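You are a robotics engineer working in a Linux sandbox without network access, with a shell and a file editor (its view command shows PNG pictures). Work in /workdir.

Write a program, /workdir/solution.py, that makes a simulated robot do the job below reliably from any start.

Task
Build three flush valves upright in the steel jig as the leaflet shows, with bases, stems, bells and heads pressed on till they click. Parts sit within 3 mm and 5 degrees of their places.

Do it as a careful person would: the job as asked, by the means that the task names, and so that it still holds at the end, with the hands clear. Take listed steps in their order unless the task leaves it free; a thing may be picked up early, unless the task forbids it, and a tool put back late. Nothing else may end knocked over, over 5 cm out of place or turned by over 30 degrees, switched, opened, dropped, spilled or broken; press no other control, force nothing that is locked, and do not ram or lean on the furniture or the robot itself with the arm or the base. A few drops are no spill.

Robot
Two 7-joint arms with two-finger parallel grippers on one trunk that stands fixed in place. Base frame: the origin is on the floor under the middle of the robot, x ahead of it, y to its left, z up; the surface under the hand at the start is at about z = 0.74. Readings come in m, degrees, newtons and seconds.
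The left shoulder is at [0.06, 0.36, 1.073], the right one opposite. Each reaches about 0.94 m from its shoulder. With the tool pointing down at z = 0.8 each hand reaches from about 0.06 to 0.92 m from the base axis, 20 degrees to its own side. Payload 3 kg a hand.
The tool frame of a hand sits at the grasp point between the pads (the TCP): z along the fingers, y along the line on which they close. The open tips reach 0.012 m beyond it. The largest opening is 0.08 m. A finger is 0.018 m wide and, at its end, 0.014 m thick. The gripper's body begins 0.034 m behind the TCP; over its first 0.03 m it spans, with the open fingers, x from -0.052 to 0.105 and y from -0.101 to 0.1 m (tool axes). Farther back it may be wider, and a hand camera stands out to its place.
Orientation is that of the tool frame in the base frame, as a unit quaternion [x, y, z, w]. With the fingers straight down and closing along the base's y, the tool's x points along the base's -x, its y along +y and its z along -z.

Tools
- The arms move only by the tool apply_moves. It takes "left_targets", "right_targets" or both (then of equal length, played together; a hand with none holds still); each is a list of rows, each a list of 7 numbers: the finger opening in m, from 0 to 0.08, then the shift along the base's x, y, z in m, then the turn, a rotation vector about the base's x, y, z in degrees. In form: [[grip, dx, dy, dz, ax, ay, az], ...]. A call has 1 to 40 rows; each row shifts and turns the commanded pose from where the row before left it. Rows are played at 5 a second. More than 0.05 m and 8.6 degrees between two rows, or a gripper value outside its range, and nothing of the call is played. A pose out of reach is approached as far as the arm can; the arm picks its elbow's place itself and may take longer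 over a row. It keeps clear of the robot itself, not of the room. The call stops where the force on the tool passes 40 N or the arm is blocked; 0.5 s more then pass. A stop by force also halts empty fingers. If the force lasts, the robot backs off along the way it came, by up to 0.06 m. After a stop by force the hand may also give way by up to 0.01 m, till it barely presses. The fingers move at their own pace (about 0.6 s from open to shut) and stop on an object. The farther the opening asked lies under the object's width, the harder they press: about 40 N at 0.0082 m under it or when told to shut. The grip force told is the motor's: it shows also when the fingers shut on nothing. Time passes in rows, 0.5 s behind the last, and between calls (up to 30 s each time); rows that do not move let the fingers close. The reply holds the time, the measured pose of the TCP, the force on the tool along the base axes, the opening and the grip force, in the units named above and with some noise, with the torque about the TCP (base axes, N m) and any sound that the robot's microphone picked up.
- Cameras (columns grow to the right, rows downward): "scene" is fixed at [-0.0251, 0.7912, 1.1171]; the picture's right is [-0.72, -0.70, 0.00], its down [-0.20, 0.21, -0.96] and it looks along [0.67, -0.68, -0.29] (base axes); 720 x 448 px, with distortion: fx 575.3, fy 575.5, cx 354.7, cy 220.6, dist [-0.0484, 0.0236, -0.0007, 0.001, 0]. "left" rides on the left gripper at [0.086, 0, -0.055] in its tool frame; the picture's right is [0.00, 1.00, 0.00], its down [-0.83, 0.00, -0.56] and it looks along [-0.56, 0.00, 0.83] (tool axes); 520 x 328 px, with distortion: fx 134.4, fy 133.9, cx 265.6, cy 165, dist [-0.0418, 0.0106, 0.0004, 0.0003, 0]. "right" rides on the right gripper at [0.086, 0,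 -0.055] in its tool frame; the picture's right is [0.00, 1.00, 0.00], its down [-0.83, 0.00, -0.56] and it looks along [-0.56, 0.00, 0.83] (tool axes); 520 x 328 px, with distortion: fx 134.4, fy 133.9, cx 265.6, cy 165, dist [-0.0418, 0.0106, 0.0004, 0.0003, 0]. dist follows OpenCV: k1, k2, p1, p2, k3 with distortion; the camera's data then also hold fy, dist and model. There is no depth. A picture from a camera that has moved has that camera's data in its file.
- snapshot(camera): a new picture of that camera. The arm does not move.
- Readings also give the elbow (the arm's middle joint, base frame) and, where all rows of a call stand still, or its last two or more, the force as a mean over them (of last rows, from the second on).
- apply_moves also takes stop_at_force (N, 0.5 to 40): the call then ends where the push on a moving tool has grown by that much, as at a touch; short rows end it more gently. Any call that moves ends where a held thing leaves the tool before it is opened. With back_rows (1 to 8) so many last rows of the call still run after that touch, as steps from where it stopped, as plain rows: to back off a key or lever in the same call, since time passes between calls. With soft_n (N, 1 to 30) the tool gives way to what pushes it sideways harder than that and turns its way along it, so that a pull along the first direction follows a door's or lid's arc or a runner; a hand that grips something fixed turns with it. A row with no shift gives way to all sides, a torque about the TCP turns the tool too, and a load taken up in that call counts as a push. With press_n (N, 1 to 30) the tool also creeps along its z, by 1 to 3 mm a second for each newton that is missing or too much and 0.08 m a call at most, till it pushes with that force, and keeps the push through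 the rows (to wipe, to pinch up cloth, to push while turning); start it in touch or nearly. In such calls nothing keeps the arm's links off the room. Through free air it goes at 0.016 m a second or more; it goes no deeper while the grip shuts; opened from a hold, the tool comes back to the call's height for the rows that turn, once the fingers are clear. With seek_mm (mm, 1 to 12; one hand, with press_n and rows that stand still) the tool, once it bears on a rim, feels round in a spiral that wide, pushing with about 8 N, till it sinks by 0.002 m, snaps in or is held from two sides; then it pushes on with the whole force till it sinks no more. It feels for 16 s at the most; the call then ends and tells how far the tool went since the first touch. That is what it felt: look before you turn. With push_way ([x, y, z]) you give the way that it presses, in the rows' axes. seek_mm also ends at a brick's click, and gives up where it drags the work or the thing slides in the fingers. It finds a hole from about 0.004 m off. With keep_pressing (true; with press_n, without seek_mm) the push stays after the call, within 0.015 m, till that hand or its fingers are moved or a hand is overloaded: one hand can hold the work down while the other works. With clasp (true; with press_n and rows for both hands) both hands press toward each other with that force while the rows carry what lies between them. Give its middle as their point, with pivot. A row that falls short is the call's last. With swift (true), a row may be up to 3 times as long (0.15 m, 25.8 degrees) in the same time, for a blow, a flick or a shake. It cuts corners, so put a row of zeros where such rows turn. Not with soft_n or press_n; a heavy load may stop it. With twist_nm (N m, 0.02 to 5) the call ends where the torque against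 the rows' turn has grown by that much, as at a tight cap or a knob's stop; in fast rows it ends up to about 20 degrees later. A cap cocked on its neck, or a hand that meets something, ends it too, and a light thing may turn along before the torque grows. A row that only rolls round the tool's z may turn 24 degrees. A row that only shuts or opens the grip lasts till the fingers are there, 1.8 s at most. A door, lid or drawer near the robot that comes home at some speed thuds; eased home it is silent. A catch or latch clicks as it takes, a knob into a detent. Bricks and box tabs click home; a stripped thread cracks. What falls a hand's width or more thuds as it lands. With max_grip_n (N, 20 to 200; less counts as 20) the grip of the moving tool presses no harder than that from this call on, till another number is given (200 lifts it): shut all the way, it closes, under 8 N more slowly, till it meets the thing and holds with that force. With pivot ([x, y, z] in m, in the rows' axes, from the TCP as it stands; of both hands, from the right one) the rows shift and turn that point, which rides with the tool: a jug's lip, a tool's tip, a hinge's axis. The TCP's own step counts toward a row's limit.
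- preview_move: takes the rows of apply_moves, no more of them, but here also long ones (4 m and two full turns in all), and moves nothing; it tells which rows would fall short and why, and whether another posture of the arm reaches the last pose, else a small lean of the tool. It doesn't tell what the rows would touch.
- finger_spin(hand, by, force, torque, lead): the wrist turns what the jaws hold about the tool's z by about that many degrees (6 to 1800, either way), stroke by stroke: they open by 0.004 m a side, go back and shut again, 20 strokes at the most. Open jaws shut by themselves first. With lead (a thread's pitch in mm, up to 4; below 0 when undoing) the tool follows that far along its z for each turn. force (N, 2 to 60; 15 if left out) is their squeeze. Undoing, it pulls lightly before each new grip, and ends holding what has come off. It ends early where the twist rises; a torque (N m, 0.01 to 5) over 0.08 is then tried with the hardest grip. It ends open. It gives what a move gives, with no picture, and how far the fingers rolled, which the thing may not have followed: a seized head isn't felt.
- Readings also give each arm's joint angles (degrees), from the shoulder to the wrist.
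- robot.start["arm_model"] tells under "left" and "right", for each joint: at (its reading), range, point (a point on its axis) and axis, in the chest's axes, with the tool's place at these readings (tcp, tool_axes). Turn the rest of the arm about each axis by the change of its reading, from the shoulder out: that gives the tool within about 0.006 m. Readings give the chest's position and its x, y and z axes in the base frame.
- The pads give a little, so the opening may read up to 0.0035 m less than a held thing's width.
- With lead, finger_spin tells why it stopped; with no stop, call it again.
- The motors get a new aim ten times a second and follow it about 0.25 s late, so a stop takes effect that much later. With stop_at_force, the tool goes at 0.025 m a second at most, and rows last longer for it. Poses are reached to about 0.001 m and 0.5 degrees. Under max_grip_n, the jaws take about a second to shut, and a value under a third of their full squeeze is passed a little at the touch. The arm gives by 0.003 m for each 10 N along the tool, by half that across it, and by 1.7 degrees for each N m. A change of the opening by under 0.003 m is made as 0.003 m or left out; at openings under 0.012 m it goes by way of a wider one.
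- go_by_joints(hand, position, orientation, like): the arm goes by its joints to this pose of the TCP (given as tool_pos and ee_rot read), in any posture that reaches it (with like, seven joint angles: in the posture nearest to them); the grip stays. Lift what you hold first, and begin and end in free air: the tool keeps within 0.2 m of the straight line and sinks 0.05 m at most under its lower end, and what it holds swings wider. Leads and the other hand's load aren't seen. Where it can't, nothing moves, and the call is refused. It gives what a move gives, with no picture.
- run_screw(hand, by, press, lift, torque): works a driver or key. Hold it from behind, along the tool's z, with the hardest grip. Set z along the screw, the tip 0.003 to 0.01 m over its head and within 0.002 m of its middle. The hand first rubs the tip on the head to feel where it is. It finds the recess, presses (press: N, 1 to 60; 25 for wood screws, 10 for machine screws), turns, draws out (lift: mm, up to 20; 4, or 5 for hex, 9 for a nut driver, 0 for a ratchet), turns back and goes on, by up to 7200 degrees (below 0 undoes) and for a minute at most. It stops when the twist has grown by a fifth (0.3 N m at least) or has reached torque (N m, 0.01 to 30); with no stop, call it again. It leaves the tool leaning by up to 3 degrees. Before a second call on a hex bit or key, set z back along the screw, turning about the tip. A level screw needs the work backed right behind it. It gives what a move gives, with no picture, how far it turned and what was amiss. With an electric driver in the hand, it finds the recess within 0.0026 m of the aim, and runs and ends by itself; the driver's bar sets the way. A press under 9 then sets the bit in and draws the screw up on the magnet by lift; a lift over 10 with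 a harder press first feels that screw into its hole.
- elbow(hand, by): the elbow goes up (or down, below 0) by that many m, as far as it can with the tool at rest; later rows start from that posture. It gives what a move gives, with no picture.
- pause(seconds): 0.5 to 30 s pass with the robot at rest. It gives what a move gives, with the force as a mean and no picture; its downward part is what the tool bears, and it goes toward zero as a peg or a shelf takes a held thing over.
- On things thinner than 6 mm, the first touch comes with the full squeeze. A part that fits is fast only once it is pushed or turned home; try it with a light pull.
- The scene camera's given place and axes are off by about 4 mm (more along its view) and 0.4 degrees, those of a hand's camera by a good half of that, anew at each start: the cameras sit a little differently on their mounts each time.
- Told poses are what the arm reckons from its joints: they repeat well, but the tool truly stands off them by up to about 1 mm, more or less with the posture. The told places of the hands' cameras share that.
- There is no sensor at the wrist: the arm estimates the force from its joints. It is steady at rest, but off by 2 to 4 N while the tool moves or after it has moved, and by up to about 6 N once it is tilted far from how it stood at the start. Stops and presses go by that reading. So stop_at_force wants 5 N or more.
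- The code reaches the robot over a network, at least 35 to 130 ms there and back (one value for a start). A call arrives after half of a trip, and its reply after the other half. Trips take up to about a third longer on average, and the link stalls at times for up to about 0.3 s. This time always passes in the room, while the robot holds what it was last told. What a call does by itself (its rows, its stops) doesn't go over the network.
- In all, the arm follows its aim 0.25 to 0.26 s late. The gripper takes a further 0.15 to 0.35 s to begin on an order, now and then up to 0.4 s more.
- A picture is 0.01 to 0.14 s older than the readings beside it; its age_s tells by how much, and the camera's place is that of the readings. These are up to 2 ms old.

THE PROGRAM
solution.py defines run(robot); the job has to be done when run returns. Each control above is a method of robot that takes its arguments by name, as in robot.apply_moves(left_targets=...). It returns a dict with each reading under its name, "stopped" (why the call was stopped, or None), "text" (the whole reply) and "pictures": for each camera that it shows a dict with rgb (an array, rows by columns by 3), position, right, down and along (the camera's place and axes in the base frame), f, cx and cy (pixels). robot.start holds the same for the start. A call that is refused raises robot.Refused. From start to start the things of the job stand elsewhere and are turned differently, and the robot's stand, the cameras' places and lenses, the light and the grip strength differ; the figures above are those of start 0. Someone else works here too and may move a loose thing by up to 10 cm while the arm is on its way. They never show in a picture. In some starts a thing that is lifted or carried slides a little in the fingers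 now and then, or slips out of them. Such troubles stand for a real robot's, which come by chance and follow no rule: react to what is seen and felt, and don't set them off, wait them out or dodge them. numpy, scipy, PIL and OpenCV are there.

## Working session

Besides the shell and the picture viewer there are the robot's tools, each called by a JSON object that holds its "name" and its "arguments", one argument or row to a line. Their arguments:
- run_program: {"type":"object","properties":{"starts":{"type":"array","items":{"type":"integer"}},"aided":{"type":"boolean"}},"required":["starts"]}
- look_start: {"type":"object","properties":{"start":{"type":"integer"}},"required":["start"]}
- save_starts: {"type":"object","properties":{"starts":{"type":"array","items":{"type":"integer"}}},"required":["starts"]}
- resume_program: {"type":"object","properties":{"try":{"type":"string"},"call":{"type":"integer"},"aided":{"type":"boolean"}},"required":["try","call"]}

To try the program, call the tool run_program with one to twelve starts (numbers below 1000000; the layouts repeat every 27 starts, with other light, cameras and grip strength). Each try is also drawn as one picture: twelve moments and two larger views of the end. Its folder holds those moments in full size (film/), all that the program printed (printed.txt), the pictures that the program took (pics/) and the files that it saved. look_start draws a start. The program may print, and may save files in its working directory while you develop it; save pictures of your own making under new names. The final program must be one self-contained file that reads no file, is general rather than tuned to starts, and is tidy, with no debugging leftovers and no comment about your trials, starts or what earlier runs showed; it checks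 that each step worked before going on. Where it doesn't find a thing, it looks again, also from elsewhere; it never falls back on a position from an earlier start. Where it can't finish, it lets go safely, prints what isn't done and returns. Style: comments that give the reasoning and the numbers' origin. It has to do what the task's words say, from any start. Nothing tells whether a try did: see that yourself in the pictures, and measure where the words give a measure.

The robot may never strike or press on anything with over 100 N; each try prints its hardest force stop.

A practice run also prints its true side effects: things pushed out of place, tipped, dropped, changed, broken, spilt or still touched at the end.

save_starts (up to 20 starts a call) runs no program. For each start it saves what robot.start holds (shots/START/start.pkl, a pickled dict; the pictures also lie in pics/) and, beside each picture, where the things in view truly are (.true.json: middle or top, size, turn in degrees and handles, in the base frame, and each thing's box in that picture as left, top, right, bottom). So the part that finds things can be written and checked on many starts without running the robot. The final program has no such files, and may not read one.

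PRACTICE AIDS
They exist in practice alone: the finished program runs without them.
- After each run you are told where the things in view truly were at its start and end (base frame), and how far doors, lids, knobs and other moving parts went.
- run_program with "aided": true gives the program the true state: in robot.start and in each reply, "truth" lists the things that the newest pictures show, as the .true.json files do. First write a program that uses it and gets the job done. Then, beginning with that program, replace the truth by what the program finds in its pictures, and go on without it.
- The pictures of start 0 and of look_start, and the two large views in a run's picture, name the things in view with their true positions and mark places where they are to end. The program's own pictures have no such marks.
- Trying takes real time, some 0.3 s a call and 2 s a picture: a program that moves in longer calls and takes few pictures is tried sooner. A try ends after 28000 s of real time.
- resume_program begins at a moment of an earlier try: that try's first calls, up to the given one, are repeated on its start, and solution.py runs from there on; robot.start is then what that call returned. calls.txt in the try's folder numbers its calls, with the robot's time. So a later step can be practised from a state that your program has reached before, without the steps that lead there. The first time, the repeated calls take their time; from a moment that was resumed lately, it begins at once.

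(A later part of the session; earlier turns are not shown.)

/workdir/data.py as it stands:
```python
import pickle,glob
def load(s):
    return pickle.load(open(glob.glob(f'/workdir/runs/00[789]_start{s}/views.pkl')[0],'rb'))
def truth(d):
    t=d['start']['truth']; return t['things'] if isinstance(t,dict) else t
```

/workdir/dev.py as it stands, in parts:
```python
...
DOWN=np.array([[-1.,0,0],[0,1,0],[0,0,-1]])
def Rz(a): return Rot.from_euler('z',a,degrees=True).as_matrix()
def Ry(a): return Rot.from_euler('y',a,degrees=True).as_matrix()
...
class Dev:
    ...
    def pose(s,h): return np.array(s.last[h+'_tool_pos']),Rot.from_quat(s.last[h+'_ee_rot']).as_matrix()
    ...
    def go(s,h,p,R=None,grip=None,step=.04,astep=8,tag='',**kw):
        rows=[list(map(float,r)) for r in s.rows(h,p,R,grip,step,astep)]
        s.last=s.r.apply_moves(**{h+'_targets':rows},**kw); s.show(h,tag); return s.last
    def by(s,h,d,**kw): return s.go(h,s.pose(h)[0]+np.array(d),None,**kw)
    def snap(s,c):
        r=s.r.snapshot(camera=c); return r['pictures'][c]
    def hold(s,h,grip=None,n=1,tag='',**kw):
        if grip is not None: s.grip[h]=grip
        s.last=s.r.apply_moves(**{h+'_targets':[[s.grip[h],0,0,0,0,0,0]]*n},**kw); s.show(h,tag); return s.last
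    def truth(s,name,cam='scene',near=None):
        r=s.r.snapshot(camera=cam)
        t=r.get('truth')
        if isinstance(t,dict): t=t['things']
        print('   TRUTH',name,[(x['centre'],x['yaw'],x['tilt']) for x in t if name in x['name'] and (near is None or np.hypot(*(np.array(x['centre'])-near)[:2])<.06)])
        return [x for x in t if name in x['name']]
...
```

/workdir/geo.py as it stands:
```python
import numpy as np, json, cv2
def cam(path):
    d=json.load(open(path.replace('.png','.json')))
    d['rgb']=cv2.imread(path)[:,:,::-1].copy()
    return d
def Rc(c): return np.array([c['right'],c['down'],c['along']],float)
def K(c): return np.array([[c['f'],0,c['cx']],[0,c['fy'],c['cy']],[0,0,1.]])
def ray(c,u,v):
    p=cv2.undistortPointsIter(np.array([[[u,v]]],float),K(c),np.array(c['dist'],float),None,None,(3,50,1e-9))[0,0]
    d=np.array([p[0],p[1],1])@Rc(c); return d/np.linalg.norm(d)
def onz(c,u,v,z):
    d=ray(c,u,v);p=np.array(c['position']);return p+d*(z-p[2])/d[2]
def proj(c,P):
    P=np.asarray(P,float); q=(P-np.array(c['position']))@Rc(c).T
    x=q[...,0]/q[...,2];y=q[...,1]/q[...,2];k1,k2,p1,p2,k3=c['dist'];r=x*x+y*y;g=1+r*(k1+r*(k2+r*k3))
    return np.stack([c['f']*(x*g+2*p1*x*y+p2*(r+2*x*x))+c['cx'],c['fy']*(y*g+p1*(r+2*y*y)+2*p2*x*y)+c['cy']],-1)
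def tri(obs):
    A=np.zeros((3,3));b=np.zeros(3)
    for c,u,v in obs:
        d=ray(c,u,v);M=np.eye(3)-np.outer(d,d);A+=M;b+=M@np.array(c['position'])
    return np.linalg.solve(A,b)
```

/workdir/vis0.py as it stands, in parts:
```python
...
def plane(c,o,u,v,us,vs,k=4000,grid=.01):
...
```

{"name": "resume_program", "arguments": {
  "try": "014_start0",
  "call": 57,
  "aided": true
}}

```text
start 0: the program ran to its end; ended at 105 s after 24 calls; force stops 0; side effects: fv bell1 is still touched; picture: runs/017_start0/film.png
truly, at the start (base frame, m): outlet washer middle [0.467, 0.427, 0.759], turned -90.0 degrees; disc seal middle [0.569, 0.427, 0.76], turned -90.0 degrees; outlet washer middle [0.467, 0.33, 0.759], turned -90.0 degrees; disc seal middle [0.569, 0.33, 0.76], turned -90.0 degrees; outlet washer middle [0.467, 0.233, 0.759], turned -90.0 degrees; disc seal middle [0.569, 0.233, 0.76], turned -90.0 degrees; outlet base middle [0.675, 0.427, 0.787], turned -90.0 degrees; overflow stem middle [0.689, -0.223, 0.866], turned -90.0 degrees; valve bell middle [0.576, -0.225, 0.805], turned -89.0 degrees; lifting head middle [0.44, -0.127, 0.754], turned 3.0 degrees; outlet base middle [0.675, 0.33, 0.787], turned -65.0 degrees; overflow stem middle [0.715, -0.295, 0.768], turned 34.0 degrees; valve bell middle [0.578, -0.322, 0.805], turned -49.0 degrees; lifting head middle [0.396, -0.266, 0.758], turned 148.0 degrees; outlet base middle [0.675, 0.233, 0.787], turned -40.0 degrees; overflow stem middle [0.888, -0.385, 0.763], turned -92.0 degrees
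truly, at the end (base frame, m): outlet washer middle [0.467, 0.427, 0.759], turned -90.0 degrees; disc seal middle [0.569, 0.427, 0.76], turned -90.0 degrees; outlet washer middle [0.467, 0.33, 0.759], turned -90.0 degrees; disc seal middle [0.588, 0.009, 0.812], turned -91.0 degrees; outlet washer middle [0.59, 0.01, 0.801], turned -90.0 degrees; disc seal middle [0.569, 0.233, 0.76], turned -90.0 degrees; outlet base middle [0.675, 0.427, 0.787], turned -90.0 degrees; overflow stem middle [0.589, 0.009, 0.928], turned -90.0 degrees; valve bell middle [0.591, 0.009, 1.021], turned -59.0 degrees; lifting head middle [0.44, -0.127, 0.754], turned 3.0 degrees; outlet base middle [0.675, 0.33, 0.787], turned -65.0 degrees; overflow stem middle [0.718, -0.293, 0.768], turned 34.0 degrees; valve bell middle [0.578, -0.322, 0.805], turned -49.0 degrees; lifting head middle [0.396, -0.266, 0.758], turned 148.0 degrees; outlet base middle [0.59, 0.01, 0.797], turned -40.0 degrees; overflow stem middle [0.888, -0.385, 0.763], turned -92.0 degrees
 t 88.6 [0.5733, -0.2216, 0.9843] [-16.4 -60.2 -27.3] F [-3.7, -0.3, -2.6] M [-0.18, -0.4, 0.35] gap 0.08 0.0 q [-67.3, -58.8, 94.1, 150.4, -0.7, -2.5, 75.9] []
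 t 90.3 [0.5727, -0.2239, 0.8841] [-16.3 -60.4 -26.7] F [-4.5, -0.9, -3.2] M [-0.23, -0.52, 0.37] gap 0.08 0.2 q [-76.2, -68.4, 109.6, 148.0, 4.3, -10.3, 84.5] []
 t 93.0 [0.5722, -0.2231, 0.8341] [-15.9 -60.6 -26.9] F [-3.2, -2.5, -2.1] M [-0.08, -0.38, 0.42] gap 0.08 0.0 q [-79.1, -74.4, 116.1, 145.1, 7.5, -12.4, 88.8] []
 t 94.8 [0.5721, -0.223, 0.8342] [-15.9 -60.7 -26.9] F [-3.3, -2.7, -2.2] M [-0.11, -0.4, 0.43] gap 0.0657 40.1 q [-79.0, -74.4, 116.1, 145.1, 7.5, -12.3, 88.8] []
   TRUTH bell [([0.576, -0.226, 0.805], -89.0, 0)]
 t 96.4 [0.5726, -0.2225, 0.9339] [-16.2 -60.6 -27.3] F [-3.0, -2.4, -4.3] M [-0.13, -0.52, 0.41] gap 0.0657 39.9 q [-72.1, -63.4, 102.7, 149.9, 3.5, -7.0, 79.3] []
   TRUTH bell [([0.576, -0.226, 0.905], -90.0, 0)]
 t 99.5 [0.5733, -0.2228, 1.1539] [-16.1 -60.5 -27.1] F [-3.1, -1.7, -5.2] M [-0.16, -0.55, 0.38] gap 0.0657 40.1 q [-51.1, -50.5, 67.3, 145.1, -6.0, 14.2, 61.1] []
 t 102.4 [0.5861, 0.0102, 1.1505] [ -0.2 -62.    0.2] F [-4.2, 0.3, -3.8] M [-0.01, -0.65, -0.02] gap 0.0657 40.2 q [-55.4, -40.6, 85.0, 128.5, -8.9, 4.7, 56.3] []
 t 103.2 [0.5868, 0.0093, 1.1492] [ -0.2 -61.8   0.1] F [-4.0, -0.7, -4.7] M [0.05, -0.72, 0.1] gap 0.0657 39.7 q [-55.6, -40.6, 85.1, 128.6, -8.9, 4.5, 56.3] []
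   TRUTH bell [([0.591, 0.009, 1.12], -59.0, 0)]
 t 105.0 [0.5865, 0.0092, 1.0503] [  0.1 -62.3  -0.1] F [-2.8, 0.3, -3.8] M [0.03, -0.54, -0.04] gap 0.0657 40.0 q [-64.4, -49.6, 96.8, 132.5, -5.1, -6.1, 63.3] []
   TRUTH bell [([0.591, 0.009, 1.021], -59.0, 0)]
   TRUTH stem [([0.589, 0.009, 0.928], -90.0, 0)]
```

```bash
cd /workdir; tail -3 runs/017_start0/calls.txt; ls runs/017_start0/pics | grep png; python3 -c "
import cv2,glob,numpy as np
fs=sorted(glob.glob('runs/017_start0/pics/*.png'))
ims=[cv2.resize(cv2.imread(f),(520,328)) for f in fs[1:]]
while len(ims)%3: ims.append(ims[0]*0)
cv2.imwrite('v/a.png',np.vstack([np.hstack(ims[i:i+3]) for i in range(0,len(ims),3)]))
"
```

```text
79 105.0 s apply_moves
80 105.1 s snapshot
81 105.2 s snapshot
084_right.png
086_right.png
089_right.png
091_right.png
096_right.png
097_left.png
098_scene.png
100_right.png
101_left.png
```

View /workdir/v/a.png

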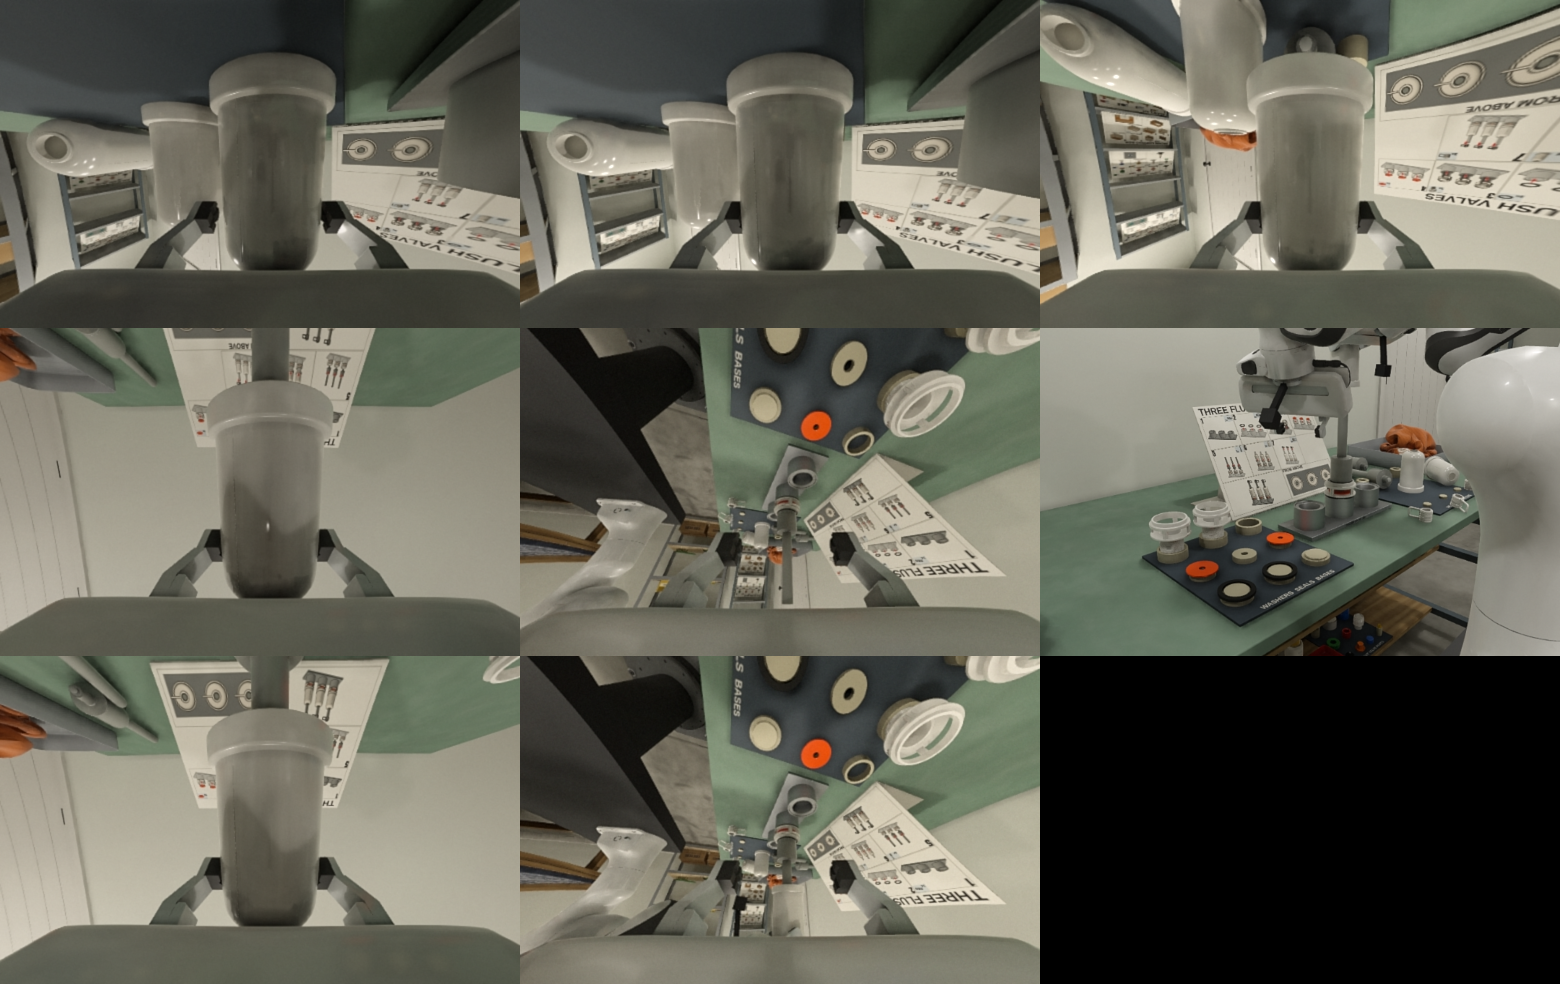

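```bash
cd /workdir; cat > solution.py <<'EOF'
import sys,time,os,pickle
sys.path.insert(0,'/workdir')
from dev import *
def run(robot):
    d=Dev(robot); h='right'; d.grip[h]=0
    S=np.array([.5905,.0095,0]);Z=np.array([0,0,1.])
    R=Rz(0)@Ry(-62)@DOWN; a=np.array([1,0,0])
    d.go(h,S-.004*a+Z*1.0,R,step=.004,stop_at_force=8); d.truth('bell',h,S); d.truth('stem','left',S)
    d.go(h,S-.004*a+Z*.94,R,step=.005,stop_at_force=8); d.truth('bell',h,S); d.truth('stem','left',S)
    d.go(h,S-.004*a+Z*.91,R,step=.004,stop_at_force=8); d.truth('bell',h,S)
    d.hold(h,n=10,press_n=30,push_way=[0,0,-1],tag='press'); d.truth('bell',h,S); d.truth('stem','left',S)
    d.by(h,[0,0,.012]); d.truth('bell',h,S)
    d.hold(h,.08,2)
    d.by(h,-R[:,2]*.06); d.truth('bell',h,S); d.verbose=False
    d.by(h,[0,0,.15])
    H=np.array([.440-.0165,-.128,0]); R=Rz(3)@DOWN
    d.go(h,H+Z*1.05,R,astep=4,grip=.05);d.go(h,H+Z*.82,R);d.go(h,H+Z*.80,R);d.snap(h);d.verbose=True
    d.go(h,H+Z*.757,R,step=.01);d.hold(h,0,3);d.truth('head',h,H)
    d.go(h,H+Z*1.1,R,step=.03);d.truth('head',h,H)
    R=Rz(-90)@DOWN
    d.go(h,S+Z*1.1,R,step=.03);d.go(h,S+Z*1.075,R);d.truth('head',h,S);d.truth('stem','left',S)
    d.go(h,S+Z*1.02,R,step=.004,stop_at_force=8);d.truth('head',h,S)
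    d.hold(h,n=10,press_n=30,tag='press');d.truth('head',h,S);d.truth('stem','left',S)
    d.by(h,[0,0,.012]);d.hold(h,.05,2);d.by(h,[0,0,.06]);d.truth('head',h,S);d.truth('stem','left',S)
EOF
```

```text
(no output)
```

{"name": "resume_program", "arguments": {
  "try": "017_start0",
  "call": 79,
  "aided": true
}}

```text
start 0: the program ran to its end; ended at 147 s after 40 calls; force stops 0; side effects: none; picture: runs/018_start0/film.png
truly, at the start (base frame, m): outlet washer middle [0.467, 0.427, 0.759], turned -90.0 degrees; disc seal middle [0.569, 0.427, 0.76], turned -90.0 degrees; outlet washer middle [0.467, 0.33, 0.759], turned -90.0 degrees; disc seal middle [0.569, 0.33, 0.76], turned -90.0 degrees; outlet washer middle [0.467, 0.233, 0.759], turned -90.0 degrees; disc seal middle [0.569, 0.233, 0.76], turned -90.0 degrees; outlet base middle [0.675, 0.427, 0.787], turned -90.0 degrees; overflow stem middle [0.689, -0.223, 0.866], turned -90.0 degrees; valve bell middle [0.576, -0.225, 0.805], turned -89.0 degrees; lifting head middle [0.44, -0.127, 0.754], turned 3.0 degrees; outlet base middle [0.675, 0.33, 0.787], turned -65.0 degrees; overflow stem middle [0.715, -0.295, 0.768], turned 34.0 degrees; valve bell middle [0.578, -0.322, 0.805], turned -49.0 degrees; lifting head middle [0.396, -0.266, 0.758], turned 148.0 degrees; outlet base middle [0.675, 0.233, 0.787], turned -40.0 degrees; overflow stem middle [0.888, -0.385, 0.763], turned -92.0 degrees
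truly, at the end (base frame, m): outlet washer middle [0.467, 0.427, 0.759], turned -90.0 degrees; disc seal middle [0.569, 0.427, 0.76], turned -90.0 degrees; outlet washer middle [0.467, 0.33, 0.759], turned -90.0 degrees; disc seal middle [0.591, 0.009, 0.812], turned -93.0 degrees; outlet washer middle [0.59, 0.01, 0.801], turned -90.0 degrees; disc seal middle [0.569, 0.233, 0.76], turned -90.0 degrees; outlet base middle [0.675, 0.427, 0.787], turned -90.0 degrees; overflow stem middle [0.591, 0.009, 0.928], turned -92.0 degrees; valve bell middle [0.59, 0.01, 0.89], turned -59.0 degrees; lifting head middle [0.591, -0.007, 1.034], turned -90.0 degrees; outlet base middle [0.675, 0.33, 0.787], turned -65.0 degrees; overflow stem middle [0.718, -0.293, 0.768], turned 34.0 degrees; valve bell middle [0.578, -0.322, 0.805], turned -49.0 degrees; lifting head middle [0.396, -0.266, 0.758], turned 148.0 degrees; outlet base middle [0.59, 0.01, 0.797], turned -41.0 degrees; overflow stem middle [0.888, -0.385, 0.763], turned -92.0 degrees
2.3  -0.1] F [-5.0, -0.3, -3.5] M [-0.12, -0.73, 0.05] gap 0.0798 0.0 q [-73.2, -64.4, 110.8, 130.9, 2.3, -15.3, 71.4] []
 t 119.6 [0.5344, 0.0091, 0.9468] [  0.  -61.8   0.2] F [-1.5, 0.4, -1.9] M [-0.08, -0.43, 0.07] gap 0.0798 0.0 q [-61.7, -60.5, 105.7, 139.5, 3.1, -13.0, 70.0] []
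   TRUTH bell [([0.59, 0.01, 0.89], -59.0, 0)]
 t 129.2 [0.4237, -0.128, 0.7573] [0.1 0.1 2.7] F [-0.5, 1.0, 0.5] M [-0.1, -0.08, 0.03] gap 0.0498 0.1 q [5.9, 25.8, 19.1, 145.2, -38.4, 13.1, 58.1] []
 t 130.7 [0.4235, -0.1284, 0.7568] [0.1 0.1 2.7] F [-0.9, 1.1, 0.0] M [-0.17, -0.03, -0.03] gap 0.0313 40.0 q [5.9, 25.9, 19.0, 145.2, -38.5, 13.0, 58.2] []
   TRUTH head [([0.44, -0.127, 0.755], 3.0, 0)]
 t 133.8 [0.4238, -0.1279, 1.1005] [0.2 0.2 2.9] F [-1.8, -0.9, -1.4] M [0.02, -0.22, -0.02] gap 0.0313 40.0 q [-7.0, -26.7, 35.4, 136.3, 16.6, 67.0, 15.8] []
   TRUTH head [([0.441, -0.127, 1.098], 3.0, 0)]
 t 137.5 [0.5901, 0.0102, 1.1001] [ -0.6  -0.1 -89.5] F [-2.2, 0.5, 0.1] M [-0.07, -0.16, -0.15] gap 0.0313 40.0 q [62.2, 19.3, -31.9, 91.6, 10.3, 72.6, 118.1] []
 t 138.3 [0.5907, 0.0095, 1.0749] [ -0.   -0.1 -90. ] F [-0.3, 0.3, 0.5] M [-0.12, -0.08, -0.11] gap 0.0313 40.1 q [62.1, 19.6, -31.4, 94.9, 10.7, 68.5, 118.2] []
   TRUTH head [([0.59, -0.008, 1.073], -90.0, 0)]
   TRUTH stem [([0.591, 0.009, 0.928], -92.0, 0)]
 t 141.0 [0.5909, 0.0097, 1.0448] [  0.3   0.3 -90.2] F [0.7, 1.3, -0.6] M [-0.15, 0.03, 0.0] gap 0.0313 39.9 q [61.5, 20.8, -30.6, 97.7, 11.8, 64.5, 117.5] ['stopped in row 10 (right hand): the force on the tool changed by as much as was asked; the']
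   TRUTH head [([0.591, -0.008, 1.042], -90.0, 0)]
press t 143.6 [0.5923, 0.0101, 1.0365] [  0.6   0.3 -90.2] F [-3.0, -0.9, 31.1] M [-0.19, 0.2, -0.07] gap 0.0313 39.4 q [61.1, 21.4, -30.2, 98.3, 12.3, 63.1, 117.2] ['heard: snap']
   TRUTH head [([0.592, -0.007, 1.034], -90.0, 0)]
   TRUTH stem [([0.591, 0.009, 0.928], -92.0, 0)]
 t 144.5 [0.5919, 0.0099, 1.0364] [  0.5   0.3 -90.2] F [-1.7, 0.9, 8.1] M [0.0, -0.31, -0.08] gap 0.0313 40.3 q [61.0, 21.2, -30.1, 98.5, 12.0, 63.0, 117.4] []
 t 146.1 [0.5919, 0.0096, 1.0364] [  0.5   0.3 -90.2] F [-1.7, -0.1, -0.5] M [-0.11, -0.22, -0.05] gap 0.0502 0.1 q [61.0, 21.1, -30.0, 98.5, 12.0, 63.1, 117.4] []
 t 147.0 [0.5909, 0.0088, 1.0925] [  0.1   0.3 -90.2] F [-0.6, -0.2, -0.8] M [-0.06, -0.01, -0.01] gap 0.0502 0.1 q [60.8, 18.8, -30.3, 93.1, 10.1, 70.8, 118.6] []
   TRUTH head [([0.591, -0.007, 1.034], -90.0, 0)]
   TRUTH stem [([0.591, 0.009, 0.928], -92.0, 0)]
```

```bash
cd /workdir; cut -c1-250 runs/018_start0/printed.txt | head -14
```

```text
 t 108.2 [0.5858, 0.0091, 0.9998] [ -0.2 -62.    0. ] F [-1.9, -0.5, -2.5] M [0.12, -0.37, 0.14] gap 0.0657 39.6 q [-68.2, -54.6, 102.5, 132.8, -2.9, -9.9, 66.3] []
   TRUTH bell [([0.59, 0.008, 0.97], -59.0, 0)]
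   TRUTH stem [([0.589, 0.009, 0.928], -90.0, 0)]
 t 111.3 [0.5875, 0.0094, 0.9392] [  0.4 -62.   -0.2] F [-3.6, -1.2, -2.4] M [-0.05, -0.47, 0.19] gap 0.0657 40.3 q [-72.6, -61.6, 109.1, 131.6, 0.7, -14.6, 70.4] []
   TRUTH bell [([0.592, 0.009, 0.91], -59.0, 0)]
   TRUTH stem [([0.591, 0.009, 0.928], -90.0, 1)]
 t 113.5 [0.5864, 0.0099, 0.921] [  0.1 -62.3  -0.1] F [-5.0, -0.5, -1.8] M [0.06, -0.81, 0.09] gap 0.0657 39.7 q [-73.1, -64.3, 110.6, 131.1, 2.0, -15.3, 71.5] ['stopped in row 8 (right hand): the force on the tool changed by as much as was asked; t
   TRUTH bell [([0.591, 0.009, 0.892], -59.0, 0)]
press t 116.1 [0.5858, 0.0105, 0.9195] [  0.2 -62.7  -0.2] F [-7.4, -0.9, 29.8] M [-0.13, -0.67, -0.05] gap 0.0657 39.6 q [-73.2, -64.9, 110.8, 131.0, 2.6, -15.6, 71.7] ['heard: snap']
   TRUTH bell [([0.59, 0.009, 0.89], -59.0, 0)]
   TRUTH stem [([0.591, 0.009, 0.928], -92.0, 0)]
 t 117.0 [0.5867, 0.0106, 0.9196] [  0.  -62.1  -0.1] F [-5.5, 0.9, 0.9] M [0.08, -0.76, 0.07] gap 0.0657 39.8 q [-73.3, -64.3, 110.8, 130.9, 2.2, -15.3, 71.3] []
   TRUTH bell [([0.591, 0.01, 0.89], -59.0, 0)]
 t 118.6 [0.5865, 0.0106, 0.9196] [  0.  -62.3  -0.1] F [-5.0, -0.3, -3.5] M [-0.12, -0.73, 0.05] gap 0.0798 0.0 q [-73.2, -64.4, 110.8, 130.9, 2.3, -15.3, 71.4] []
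```

```bash
cd /workdir
grep -n "138.3" runs/018_start0/calls.txt; grep -n " 26.6 s\| 27.4 s" runs/014_start0/calls.txt
cat > tol.py <<'EOF'
from dev import *
def tol(d,h,z0,z1,offs,name,S,cam=None):
    d.verbose=False; p,R=d.pose(h); p=p.copy()
    for o in offs:
        q=p+[o[0]/1e3,o[1]/1e3,0]
        d.go(h,[q[0],q[1],z0],R);d.go(h,[q[0],q[1],z0],R);d.go(h,[q[0],q[1],z0],R)
        a=d.pose(h)[0]
        r=d.go(h,[q[0],q[1],z1],R,step=.003,stop_at_force=8)
        print(name,o,np.round((a-p)[:2]*1e3,1),'->',np.round((d.pose(h)[0]-p)[:2]*1e3,1),'z',r[h+'_tool_pos'][2],'snap' in r['text'],end=' ')
        for n in name: d.truth(n,cam or h,S)
        c=d.pose(h)[0]; d.go(h,[c[0],c[1],z0],R,step=.01)
EOF
cat > solution.py <<'EOF'
import sys
sys.path.insert(0,'/workdir')
from tol import *
def run(robot):
    d=Dev(robot); h='right'; d.grip[h]=0; S=np.array([.5905,.0095,0])
    tol(d,h,1.07,1.048,[(1,0),(2,0),(0,2),(0,-3),(-3,0),(4,0),(0,5)],['head','stem'],S)
EOF
```

```text
107:107 138.3 s apply_moves
108:108 138.3 s snapshot
21:21 26.6 s apply_moves
22:22 27.4 s apply_moves
23:23 27.4 s snapshot
```

{"name": "resume_program", "arguments": {
  "try": "018_start0",
  "call": 107,
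  "aided": true
}}

```text
start 0: the program ran to its end; ended at 177 s after 49 calls; force stops 0; side effects: fv head1 is still touched; picture: runs/019_start0/film.png
truly, at the start (base frame, m): outlet washer middle [0.467, 0.427, 0.759], turned -90.0 degrees; disc seal middle [0.569, 0.427, 0.76], turned -90.0 degrees; outlet washer middle [0.467, 0.33, 0.759], turned -90.0 degrees; disc seal middle [0.569, 0.33, 0.76], turned -90.0 degrees; outlet washer middle [0.467, 0.233, 0.759], turned -90.0 degrees; disc seal middle [0.569, 0.233, 0.76], turned -90.0 degrees; outlet base middle [0.675, 0.427, 0.787], turned -90.0 degrees; overflow stem middle [0.689, -0.223, 0.866], turned -90.0 degrees; valve bell middle [0.576, -0.225, 0.805], turned -89.0 degrees; lifting head middle [0.44, -0.127, 0.754], turned 3.0 degrees; outlet base middle [0.675, 0.33, 0.787], turned -65.0 degrees; overflow stem middle [0.715, -0.295, 0.768], turned 34.0 degrees; valve bell middle [0.578, -0.322, 0.805], turned -49.0 degrees; lifting head middle [0.396, -0.266, 0.758], turned 148.0 degrees; outlet base middle [0.675, 0.233, 0.787], turned -40.0 degrees; overflow stem middle [0.888, -0.385, 0.763], turned -92.0 degrees
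truly, at the end (base frame, m): outlet washer middle [0.467, 0.427, 0.759], turned -90.0 degrees; disc seal middle [0.569, 0.427, 0.76], turned -90.0 degrees; outlet washer middle [0.467, 0.33, 0.759], turned -90.0 degrees; disc seal middle [0.589, 0.008, 0.829], turned -93.0 degrees; outlet washer middle [0.59, 0.01, 0.801], turned -89.0 degrees; disc seal middle [0.569, 0.233, 0.76], turned -90.0 degrees; outlet base middle [0.675, 0.427, 0.787], turned -90.0 degrees; overflow stem middle [0.59, 0.011, 0.945], turned -92.0 degrees; valve bell middle [0.59, 0.01, 0.89], turned -58.0 degrees; lifting head middle [0.59, -0.003, 1.065], turned -90.0 degrees; outlet base middle [0.675, 0.33, 0.787], turned -65.0 degrees; overflow stem middle [0.718, -0.293, 0.768], turned 34.0 degrees; valve bell middle [0.578, -0.322, 0.805], turned -49.0 degrees; lifting head middle [0.396, -0.266, 0.758], turned 148.0 degrees; outlet base middle [0.59, 0.01, 0.797], turned -39.0 degrees; overflow stem middle [0.888, -0.385, 0.763], turned -92.0 degrees
['head', 'stem'] (1, 0) [ 0.9 -0.3] -> [0.8 0.5] z 1.0508 False    TRUTH head [([0.591, -0.007, 1.048], -90.0, 0)]
   TRUTH stem [([0.591, 0.009, 0.928], -92.0, 0)]
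['head', 'stem'] (2, 0) [1.  0.1] -> [2.  0.3] z 1.0507 False    TRUTH head [([0.592, -0.008, 1.048], -90.0, 0)]
   TRUTH stem [([0.592, 0.009, 0.928], -92.0, 0)]
['head', 'stem'] (0, 2) [0.3 2.1] -> [-0.3  2.3] z 1.0504 False    TRUTH head [([0.59, -0.006, 1.048], -90.0, 0)]
   TRUTH stem [([0.59, 0.01, 0.928], -92.0, 0)]
['head', 'stem'] (0, -3) [-0.1 -3.1] -> [ 0.8 -2.4] z 1.0508 False    TRUTH head [([0.591, -0.01, 1.048], -90.0, 0)]
   TRUTH stem [([0.591, 0.007, 0.928], -92.0, 1)]
['head', 'stem'] (-3, 0) [-2.8 -0.1] -> [-2.2  0.5] z 1.0502 False    TRUTH head [([0.588, -0.008, 1.048], -90.0, 0)]
   TRUTH stem [([0.589, 0.009, 0.928], -92.0, 1)]
['head', 'stem'] (4, 0) [3.2 0. ] -> [3.9 0.1] z 1.0504 False    TRUTH head [([0.594, -0.008, 1.048], -90.0, 0)]
   TRUTH stem [([0.592, 0.009, 0.928], -92.0, 1)]
['head', 'stem'] (0, 5) [0.6 5.2] -> [-0.3  5.3] z 1.0503 False    TRUTH head [([0.59, -0.003, 1.048], -90.0, 0)]
   TRUTH stem [([0.589, 0.011, 0.928], -92.0, 1)]
```

```bash
cd /workdir; cat > solution.py <<'EOF'
import sys
sys.path.insert(0,'/workdir')
from tol import *
def run(robot):
    d=Dev(robot); h='right'; d.grip[h]=0; S=np.array([.5905,.0095,0])
    tol(d,h,1.03,.995,[(1,0),(0,2),(3,0),(0,-3),(-4,0),(0,5)],['bell','stem'],S,'left')
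EOF
```

```text
(no output)
```

{"name": "resume_program", "arguments": {
  "try": "017_start0",
  "call": 79,
  "aided": true
}}

```text
start 0: the program ran to its end; ended at 145 s after 42 calls; force stops 0; side effects: fv bell1 is still touched; picture: runs/020_start0/film.png
truly, at the start (base frame, m): outlet washer middle [0.467, 0.427, 0.759], turned -90.0 degrees; disc seal middle [0.569, 0.427, 0.76], turned -90.0 degrees; outlet washer middle [0.467, 0.33, 0.759], turned -90.0 degrees; disc seal middle [0.569, 0.33, 0.76], turned -90.0 degrees; outlet washer middle [0.467, 0.233, 0.759], turned -90.0 degrees; disc seal middle [0.569, 0.233, 0.76], turned -90.0 degrees; outlet base middle [0.675, 0.427, 0.787], turned -90.0 degrees; overflow stem middle [0.689, -0.223, 0.866], turned -90.0 degrees; valve bell middle [0.576, -0.225, 0.805], turned -89.0 degrees; lifting head middle [0.44, -0.127, 0.754], turned 3.0 degrees; outlet base middle [0.675, 0.33, 0.787], turned -65.0 degrees; overflow stem middle [0.715, -0.295, 0.768], turned 34.0 degrees; valve bell middle [0.578, -0.322, 0.805], turned -49.0 degrees; lifting head middle [0.396, -0.266, 0.758], turned 148.0 degrees; outlet base middle [0.675, 0.233, 0.787], turned -40.0 degrees; overflow stem middle [0.888, -0.385, 0.763], turned -92.0 degrees
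truly, at the end (base frame, m): outlet washer middle [0.467, 0.427, 0.759], turned -90.0 degrees; disc seal middle [0.569, 0.427, 0.76], turned -90.0 degrees; outlet washer middle [0.467, 0.33, 0.759], turned -90.0 degrees; disc seal middle [0.589, 0.009, 0.812], turned -93.0 degrees; outlet washer middle [0.59, 0.01, 0.801], turned -90.0 degrees; disc seal middle [0.569, 0.233, 0.76], turned -90.0 degrees; outlet base middle [0.675, 0.427, 0.787], turned -90.0 degrees; overflow stem middle [0.589, 0.009, 0.928], turned -93.0 degrees; valve bell middle [0.59, 0.014, 1.001], turned -59.0 degrees; lifting head middle [0.44, -0.127, 0.754], turned 3.0 degrees; outlet base middle [0.675, 0.33, 0.787], turned -65.0 degrees; overflow stem middle [0.718, -0.293, 0.768], turned 34.0 degrees; valve bell middle [0.578, -0.322, 0.805], turned -49.0 degrees; lifting head middle [0.396, -0.266, 0.758], turned 148.0 degrees; outlet base middle [0.59, 0.01, 0.797], turned -40.0 degrees; overflow stem middle [0.888, -0.385, 0.763], turned -92.0 degrees
['bell', 'stem'] (1, 0) [1.1 0.1] -> [0.8 0.1] z 0.9952 False    TRUTH bell [([0.592, 0.009, 0.966], -59.0, 0)]
   TRUTH stem [([0.59, 0.009, 0.928], -90.0, 1)]
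['bell', 'stem'] (0, 2) [-0.1  1.3] -> [-0.2  2.3] z 0.9959 False    TRUTH bell [([0.59, 0.011, 0.967], -59.0, 0)]
   TRUTH stem [([0.589, 0.01, 0.928], -90.0, 1)]
['bell', 'stem'] (3, 0) [ 2.7 -0.7] -> [3. 1.] z 0.9945 False    TRUTH bell [([0.594, 0.01, 0.965], -59.0, 0)]
   TRUTH stem [([0.591, 0.009, 0.928], -91.0, 1)]
['bell', 'stem'] (0, -3) [ 0.6 -2.8] -> [ 0.3 -2.9] z 0.9947 False    TRUTH bell [([0.591, 0.006, 0.965], -59.0, 0)]
   TRUTH stem [([0.59, 0.008, 0.928], -91.0, 1)]
['bell', 'stem'] (-4, 0) [-3.8  0. ] -> [-3.8 -0.5] z 0.9954 False    TRUTH bell [([0.587, 0.008, 0.966], -59.0, 0)]
   TRUTH stem [([0.588, 0.009, 0.928], -92.0, 0)]
['bell', 'stem'] (0, 5) [0.9 5.5] -> [-0.6  4.5] z 0.995 False    TRUTH bell [([0.59, 0.013, 0.966], -59.0, 0)]
   TRUTH stem [([0.589, 0.011, 0.928], -92.0, 1)]
```

```bash
cd /workdir; cat > solution.py <<'EOF'
import sys
sys.path.insert(0,'/workdir')
from tol import *
def run(robot):
    d=Dev(robot); h='right'; d.grip[h]=0; S=np.array([.5905,.0095,0])
    tol(d,h,1.045,1.02,[(1,0),(0,1.5),(-2,0),(0,-3),(4,0),(0,5)],['stem','seal'],S,'right')
EOF
```

```text
(no output)
```

{"name": "resume_program", "arguments": {
  "try": "014_start0",
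  "call": 55,
  "aided": true
}}

```text
start 0: the program ran to its end; ended at 103 s after 42 calls; force stops 0; side effects: fv stem1 is still touched; picture: runs/021_start0/film.png
truly, at the start (base frame, m): outlet washer middle [0.467, 0.427, 0.759], turned -90.0 degrees; disc seal middle [0.569, 0.427, 0.76], turned -90.0 degrees; outlet washer middle [0.467, 0.33, 0.759], turned -90.0 degrees; disc seal middle [0.569, 0.33, 0.76], turned -90.0 degrees; outlet washer middle [0.467, 0.233, 0.759], turned -90.0 degrees; disc seal middle [0.569, 0.233, 0.76], turned -90.0 degrees; outlet base middle [0.675, 0.427, 0.787], turned -90.0 degrees; overflow stem middle [0.689, -0.223, 0.866], turned -90.0 degrees; valve bell middle [0.576, -0.225, 0.805], turned -89.0 degrees; lifting head middle [0.44, -0.127, 0.754], turned 3.0 degrees; outlet base middle [0.675, 0.33, 0.787], turned -65.0 degrees; overflow stem middle [0.715, -0.295, 0.768], turned 34.0 degrees; valve bell middle [0.578, -0.322, 0.805], turned -49.0 degrees; lifting head middle [0.396, -0.266, 0.758], turned 148.0 degrees; outlet base middle [0.675, 0.233, 0.787], turned -40.0 degrees; overflow stem middle [0.888, -0.385, 0.763], turned -92.0 degrees
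truly, at the end (base frame, m): outlet washer middle [0.467, 0.427, 0.759], turned -90.0 degrees; disc seal middle [0.569, 0.427, 0.76], turned -90.0 degrees; outlet washer middle [0.467, 0.33, 0.759], turned -90.0 degrees; outlet washer middle [0.59, 0.011, 0.805], turned -89.0 degrees; disc seal middle [0.569, 0.233, 0.76], turned -90.0 degrees; outlet base middle [0.675, 0.427, 0.787], turned -90.0 degrees; overflow stem middle [0.589, 0.014, 0.946], turned -90.0 degrees; valve bell middle [0.576, -0.225, 0.805], turned -89.0 degrees; lifting head middle [0.44, -0.127, 0.754], turned 3.0 degrees; outlet base middle [0.675, 0.33, 0.787], turned -65.0 degrees; overflow stem middle [0.715, -0.295, 0.768], turned 34.0 degrees; valve bell middle [0.578, -0.322, 0.805], turned -49.0 degrees; lifting head middle [0.396, -0.266, 0.758], turned 148.0 degrees; outlet base middle [0.59, 0.011, 0.8], turned -40.0 degrees; overflow stem middle [0.888, -0.385, 0.763], turned -92.0 degrees; valve bell middle [0.547, -0.467, 0.779], turned -125.0 degrees
['stem', 'seal'] (1, 0) [ 1.1 -0.3] -> [ 1.4 -0.1] z 1.0286 False    TRUTH stem [([0.591, 0.009, 0.93], -90.0, 0)]
   TRUTH seal [([0.591, 0.009, 0.812], -90.0, 0)]
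['stem', 'seal'] (0, 1.5) [0.  1.2] -> [0.1 1.2] z 1.0285 False    TRUTH stem [([0.589, 0.01, 0.93], -90.0, 0)]
   TRUTH seal [([0.589, 0.01, 0.812], -90.0, 0)]
['stem', 'seal'] (-2, 0) [-2.5  0.8] -> [-1.3 -0.1] z 1.0285 False    TRUTH stem [([0.588, 0.009, 0.93], -90.0, 0)]
   TRUTH seal [([0.589, 0.008, 0.812], -90.0, 0)]
['stem', 'seal'] (0, -3) [ 0.2 -2.6] -> [ 0.5 -3.1] z 1.0302 False    TRUTH stem [([0.589, 0.006, 0.932], -90.0, 0)]
   TRUTH seal [([0.589, 0.006, 0.813], -90.0, 0)]
['stem', 'seal'] (4, 0) [4.4 0.2] -> [3.6 0.8] z 1.0284 False    TRUTH stem [([0.593, 0.01, 0.93], -89.0, 0)]
   TRUTH seal [([0.592, 0.009, 0.812], -90.0, 0)]
['stem', 'seal'] (0, 5) [0.3 4.6] -> [-0.2  5.6] z 1.0303 False    TRUTH stem [([0.589, 0.014, 0.932], -89.0, 1)]
   TRUTH seal [([0.588, 0.013, 0.813], -90.0, 0)]
```

```bash
cd /workdir
cat ortho.py; python3 ortho.py 3 10 13 22 23 24 25 26 9; python3 -c "
import cv2; print(cv2.imread('v/a.png').shape)"
```

```text
from geo import *
import data,sys
def ortho(d,z=.76,k=620,xr=(-.3,.55),yr=(-.75,.1)):
    J=d['J'];xs=np.arange(xr[1],xr[0],-1/k)+J[0];ys=np.arange(yr[1],yr[0],-1/k)+J[1]
    P=np.stack(np.broadcast_arrays(xs[:,None],ys[None],z),-1)
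    best=np.zeros(P.shape[:2]);out=np.zeros(P.shape[:2]+(3,),np.uint8)
    for c in d['views']:
        if c['position'][2]<1.05: continue
        uv=proj(c,P).astype(np.float32);dep=(P-c['position'])@c['along'];dist=np.linalg.norm(P-c['position'],axis=-1)
        ok=(dep>.4*dist)&(uv[...,0]>2)&(uv[...,0]<517)&(uv[...,1]>2)&(uv[...,1]<200)
        w=ok/dist;m=w>best;out[m]=cv2.remap(c['rgb'],uv[...,0],uv[...,1],cv2.INTER_CUBIC)[m];best[m]=w[m]
    return out[:,:,::-1].copy()
if __name__=='__main__':
    ims=[]
    for s in sys.argv[1:]:
        im=ortho(data.load(s));cv2.putText(im,s,(3,20),0,.7,(0,255,255),2);ims.append(im)
    cv2.imwrite('v/a.png',np.vstack([np.hstack(ims[i:i+3]) for i in range(0,len(ims),3)]))
(1581, 1581, 3)/workdir/ortho.py:9: RuntimeWarning: overflow encountered in cast
  uv=proj(c,P).astype(np.float32);dep=(P-c['position'])@c['along'];dist=np.linalg.norm(P-c['position'],axis=-1)
```

View /workdir/v/a.png

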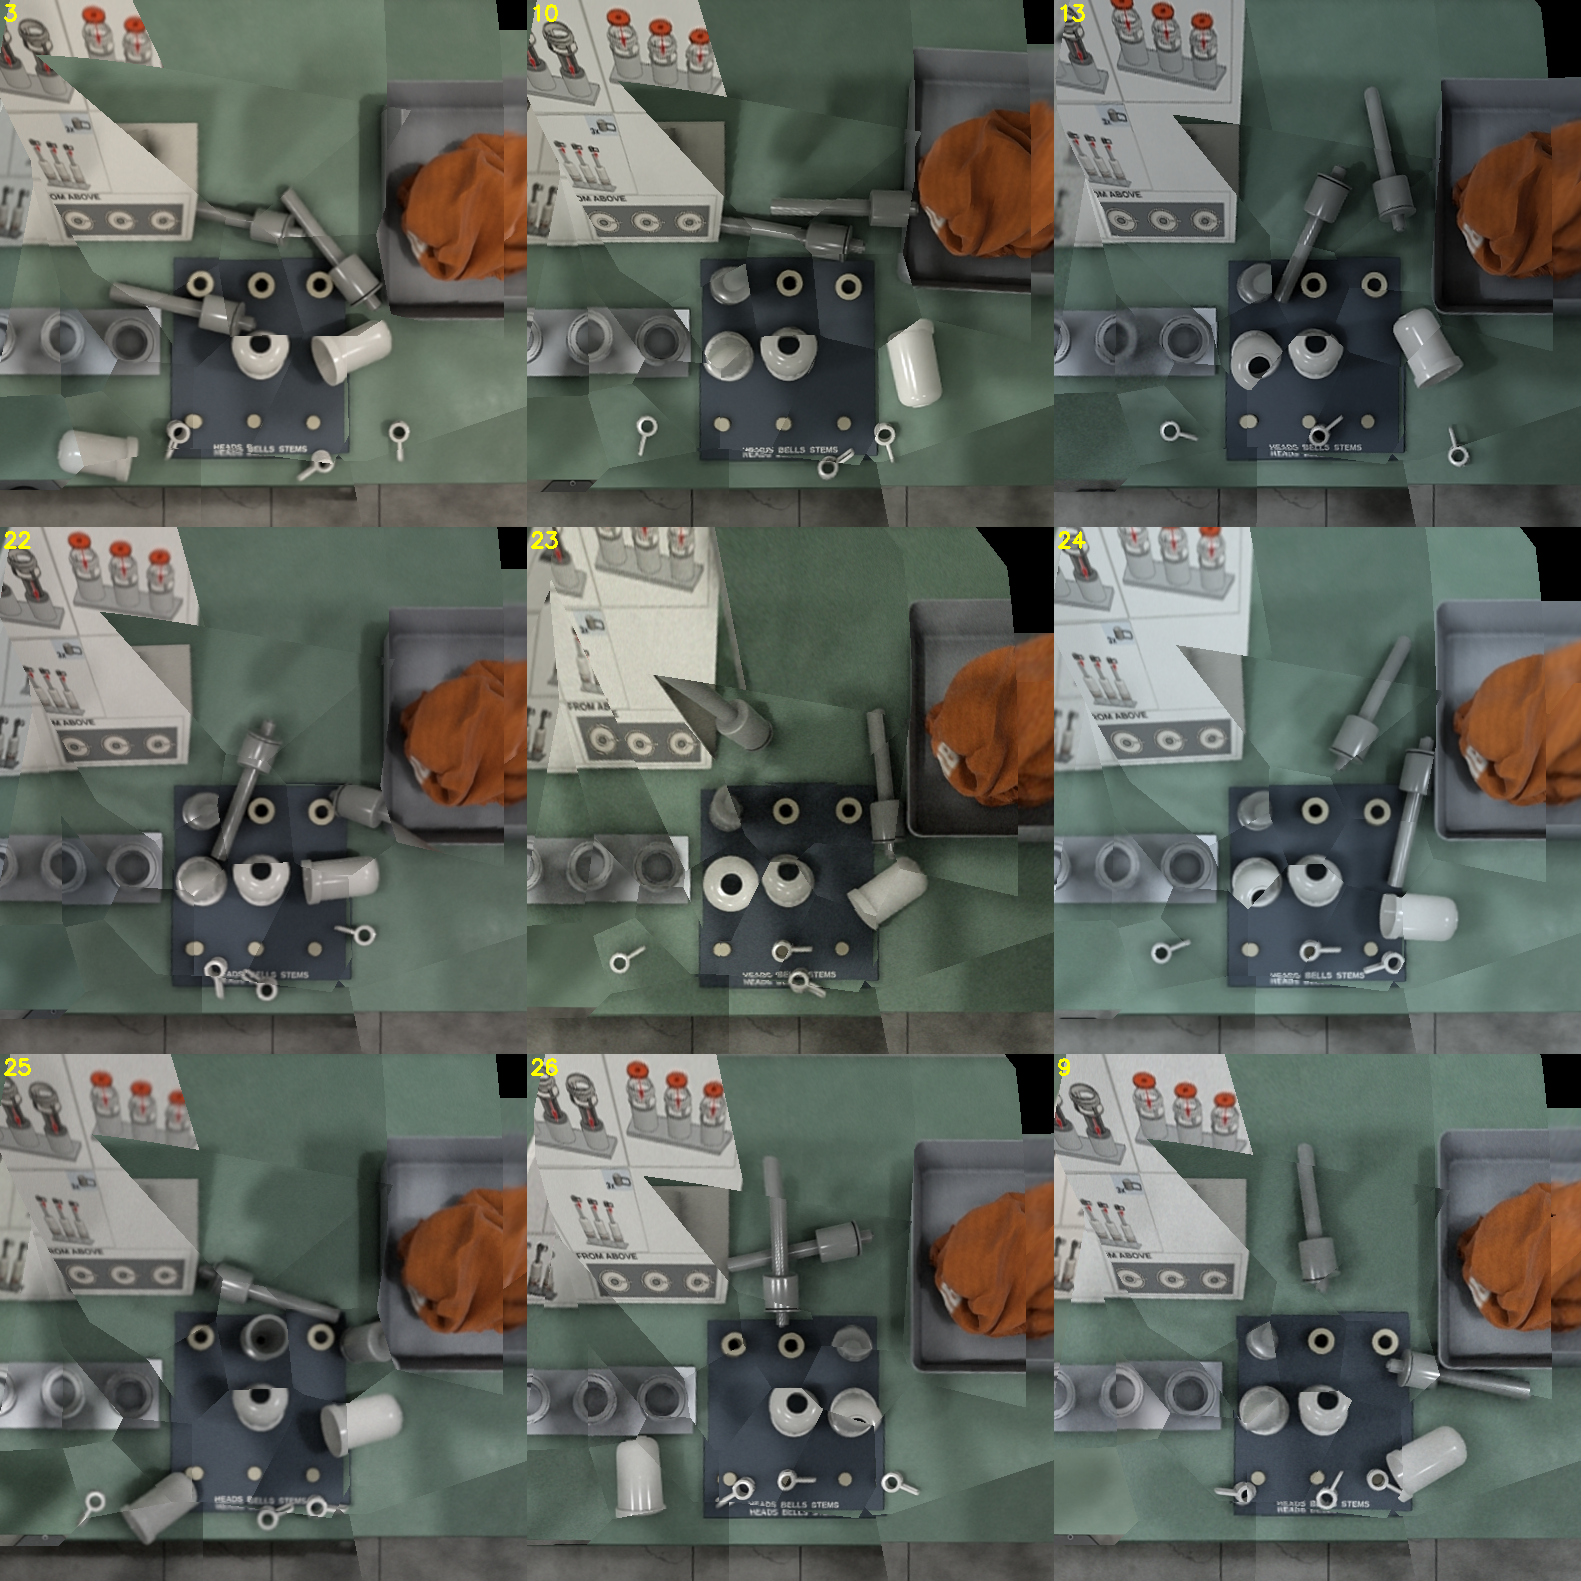

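```bash
cd /workdir; cat > solution.py <<'EOF'
import sys,time,os,pickle
sys.path.insert(0,'/workdir')
from dev import *
def run(robot):
    d=Dev(robot); h='right'; d.grip[h]=0; d.verbose=False
    S=np.array([.5905,.0095,0]);Z=np.array([0,0,1.]);out=[]
    def shot(c): 
        r=robot.snapshot(camera=c); out.append((dict(r['pictures'][c]),d.pose('left'),d.pose('right'),r['truth']))
    d.go(h,[.60,-.0,1.12],Rz(0)@DOWN)
    # left camera looks level toward -y
    R=Rz(-90)@Ry(-56)@DOWN
    d.go('left',[.60,.25,1.2],R,astep=4,grip=.08)
    for z in (1.2,1.16):
        d.go('left',[.60,.09,z+.03],R,step=.02);shot('left')
    for yaw in (0,45,90):
        d.go(h,[.60,-.0,1.12],Rz(yaw)@DOWN);shot('left');shot('right')
    d.go('left',[.60,.14,1.12],R,step=.02);shot('left')
    d.go('left',[.60,.11,1.02],R,step=.02);shot('left')
    d.go('left',[.60,.11,.93],R,step=.02);shot('left')
    pickle.dump(out,open('c.pkl','wb'))
EOF
python3 - <<'EOF'
s=open('/workdir/solution.py').read()
s=s.replace("""    d.go('left',[.60,.25,1.2],R,astep=4,grip=.08)
    for z in (1.2,1.16):
        d.go('left',[.60,.09,z+.03],R,step=.02);shot('left')
""","""    d.go('left',[.60,.28,1.14],R,astep=4,grip=.08)
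    d.go(h,[.60,-.0,1.12],Rz(90)@DOWN)
    d.go('left',[.60,.10,1.14],R,step=.02);shot('left')
    d.go('left',[.60,.16,1.14],R,step=.02)
""")
open('/workdir/solution.py','w').write(s)
EOF
```

```text
(no output)
```

```bash
cd /workdir; ls runs/005_start0/pics/*.png | wc -l; python3 - <<'EOF'
from vis0 import *
import data
x=np.load('corr0_left.npy')
V=load(sorted(glob.glob('runs/017_start0/pics/*_right.png')))
c=V[4]; ims=[plane(c,[.591,.009,1.061],[0,1,0],[0,0,1],(-.05,.05),(-.01,.13),k=5000)]
V=load(sorted(glob.glob('runs/018_start0/pics/*_right.png')))
print([c['name'][-13:] for c in V])
import json
for c in V[5:11]:
    im=c['rgb'][60:280,160:370,::-1]; ims.append(cv2.resize(im,None,fx=350/220*1,fy=350/220,interpolation=cv2.INTER_CUBIC))
a=ims[0]; b=np.vstack([np.hstack(ims[1:4]),np.hstack(ims[4:7])])
cv2.imwrite('v/a.png',np.hstack([a[:700],b[:700]]))
EOF
```

```text
27
['103_right.png', '106_right.png', '109_right.png', '112_right.png', '115_right.png', '118_right.png', '124_right.png', '127_right.png', '130_right.png', '133_right.png', '137_right.png', '139_right.png', '144_right.png']
```

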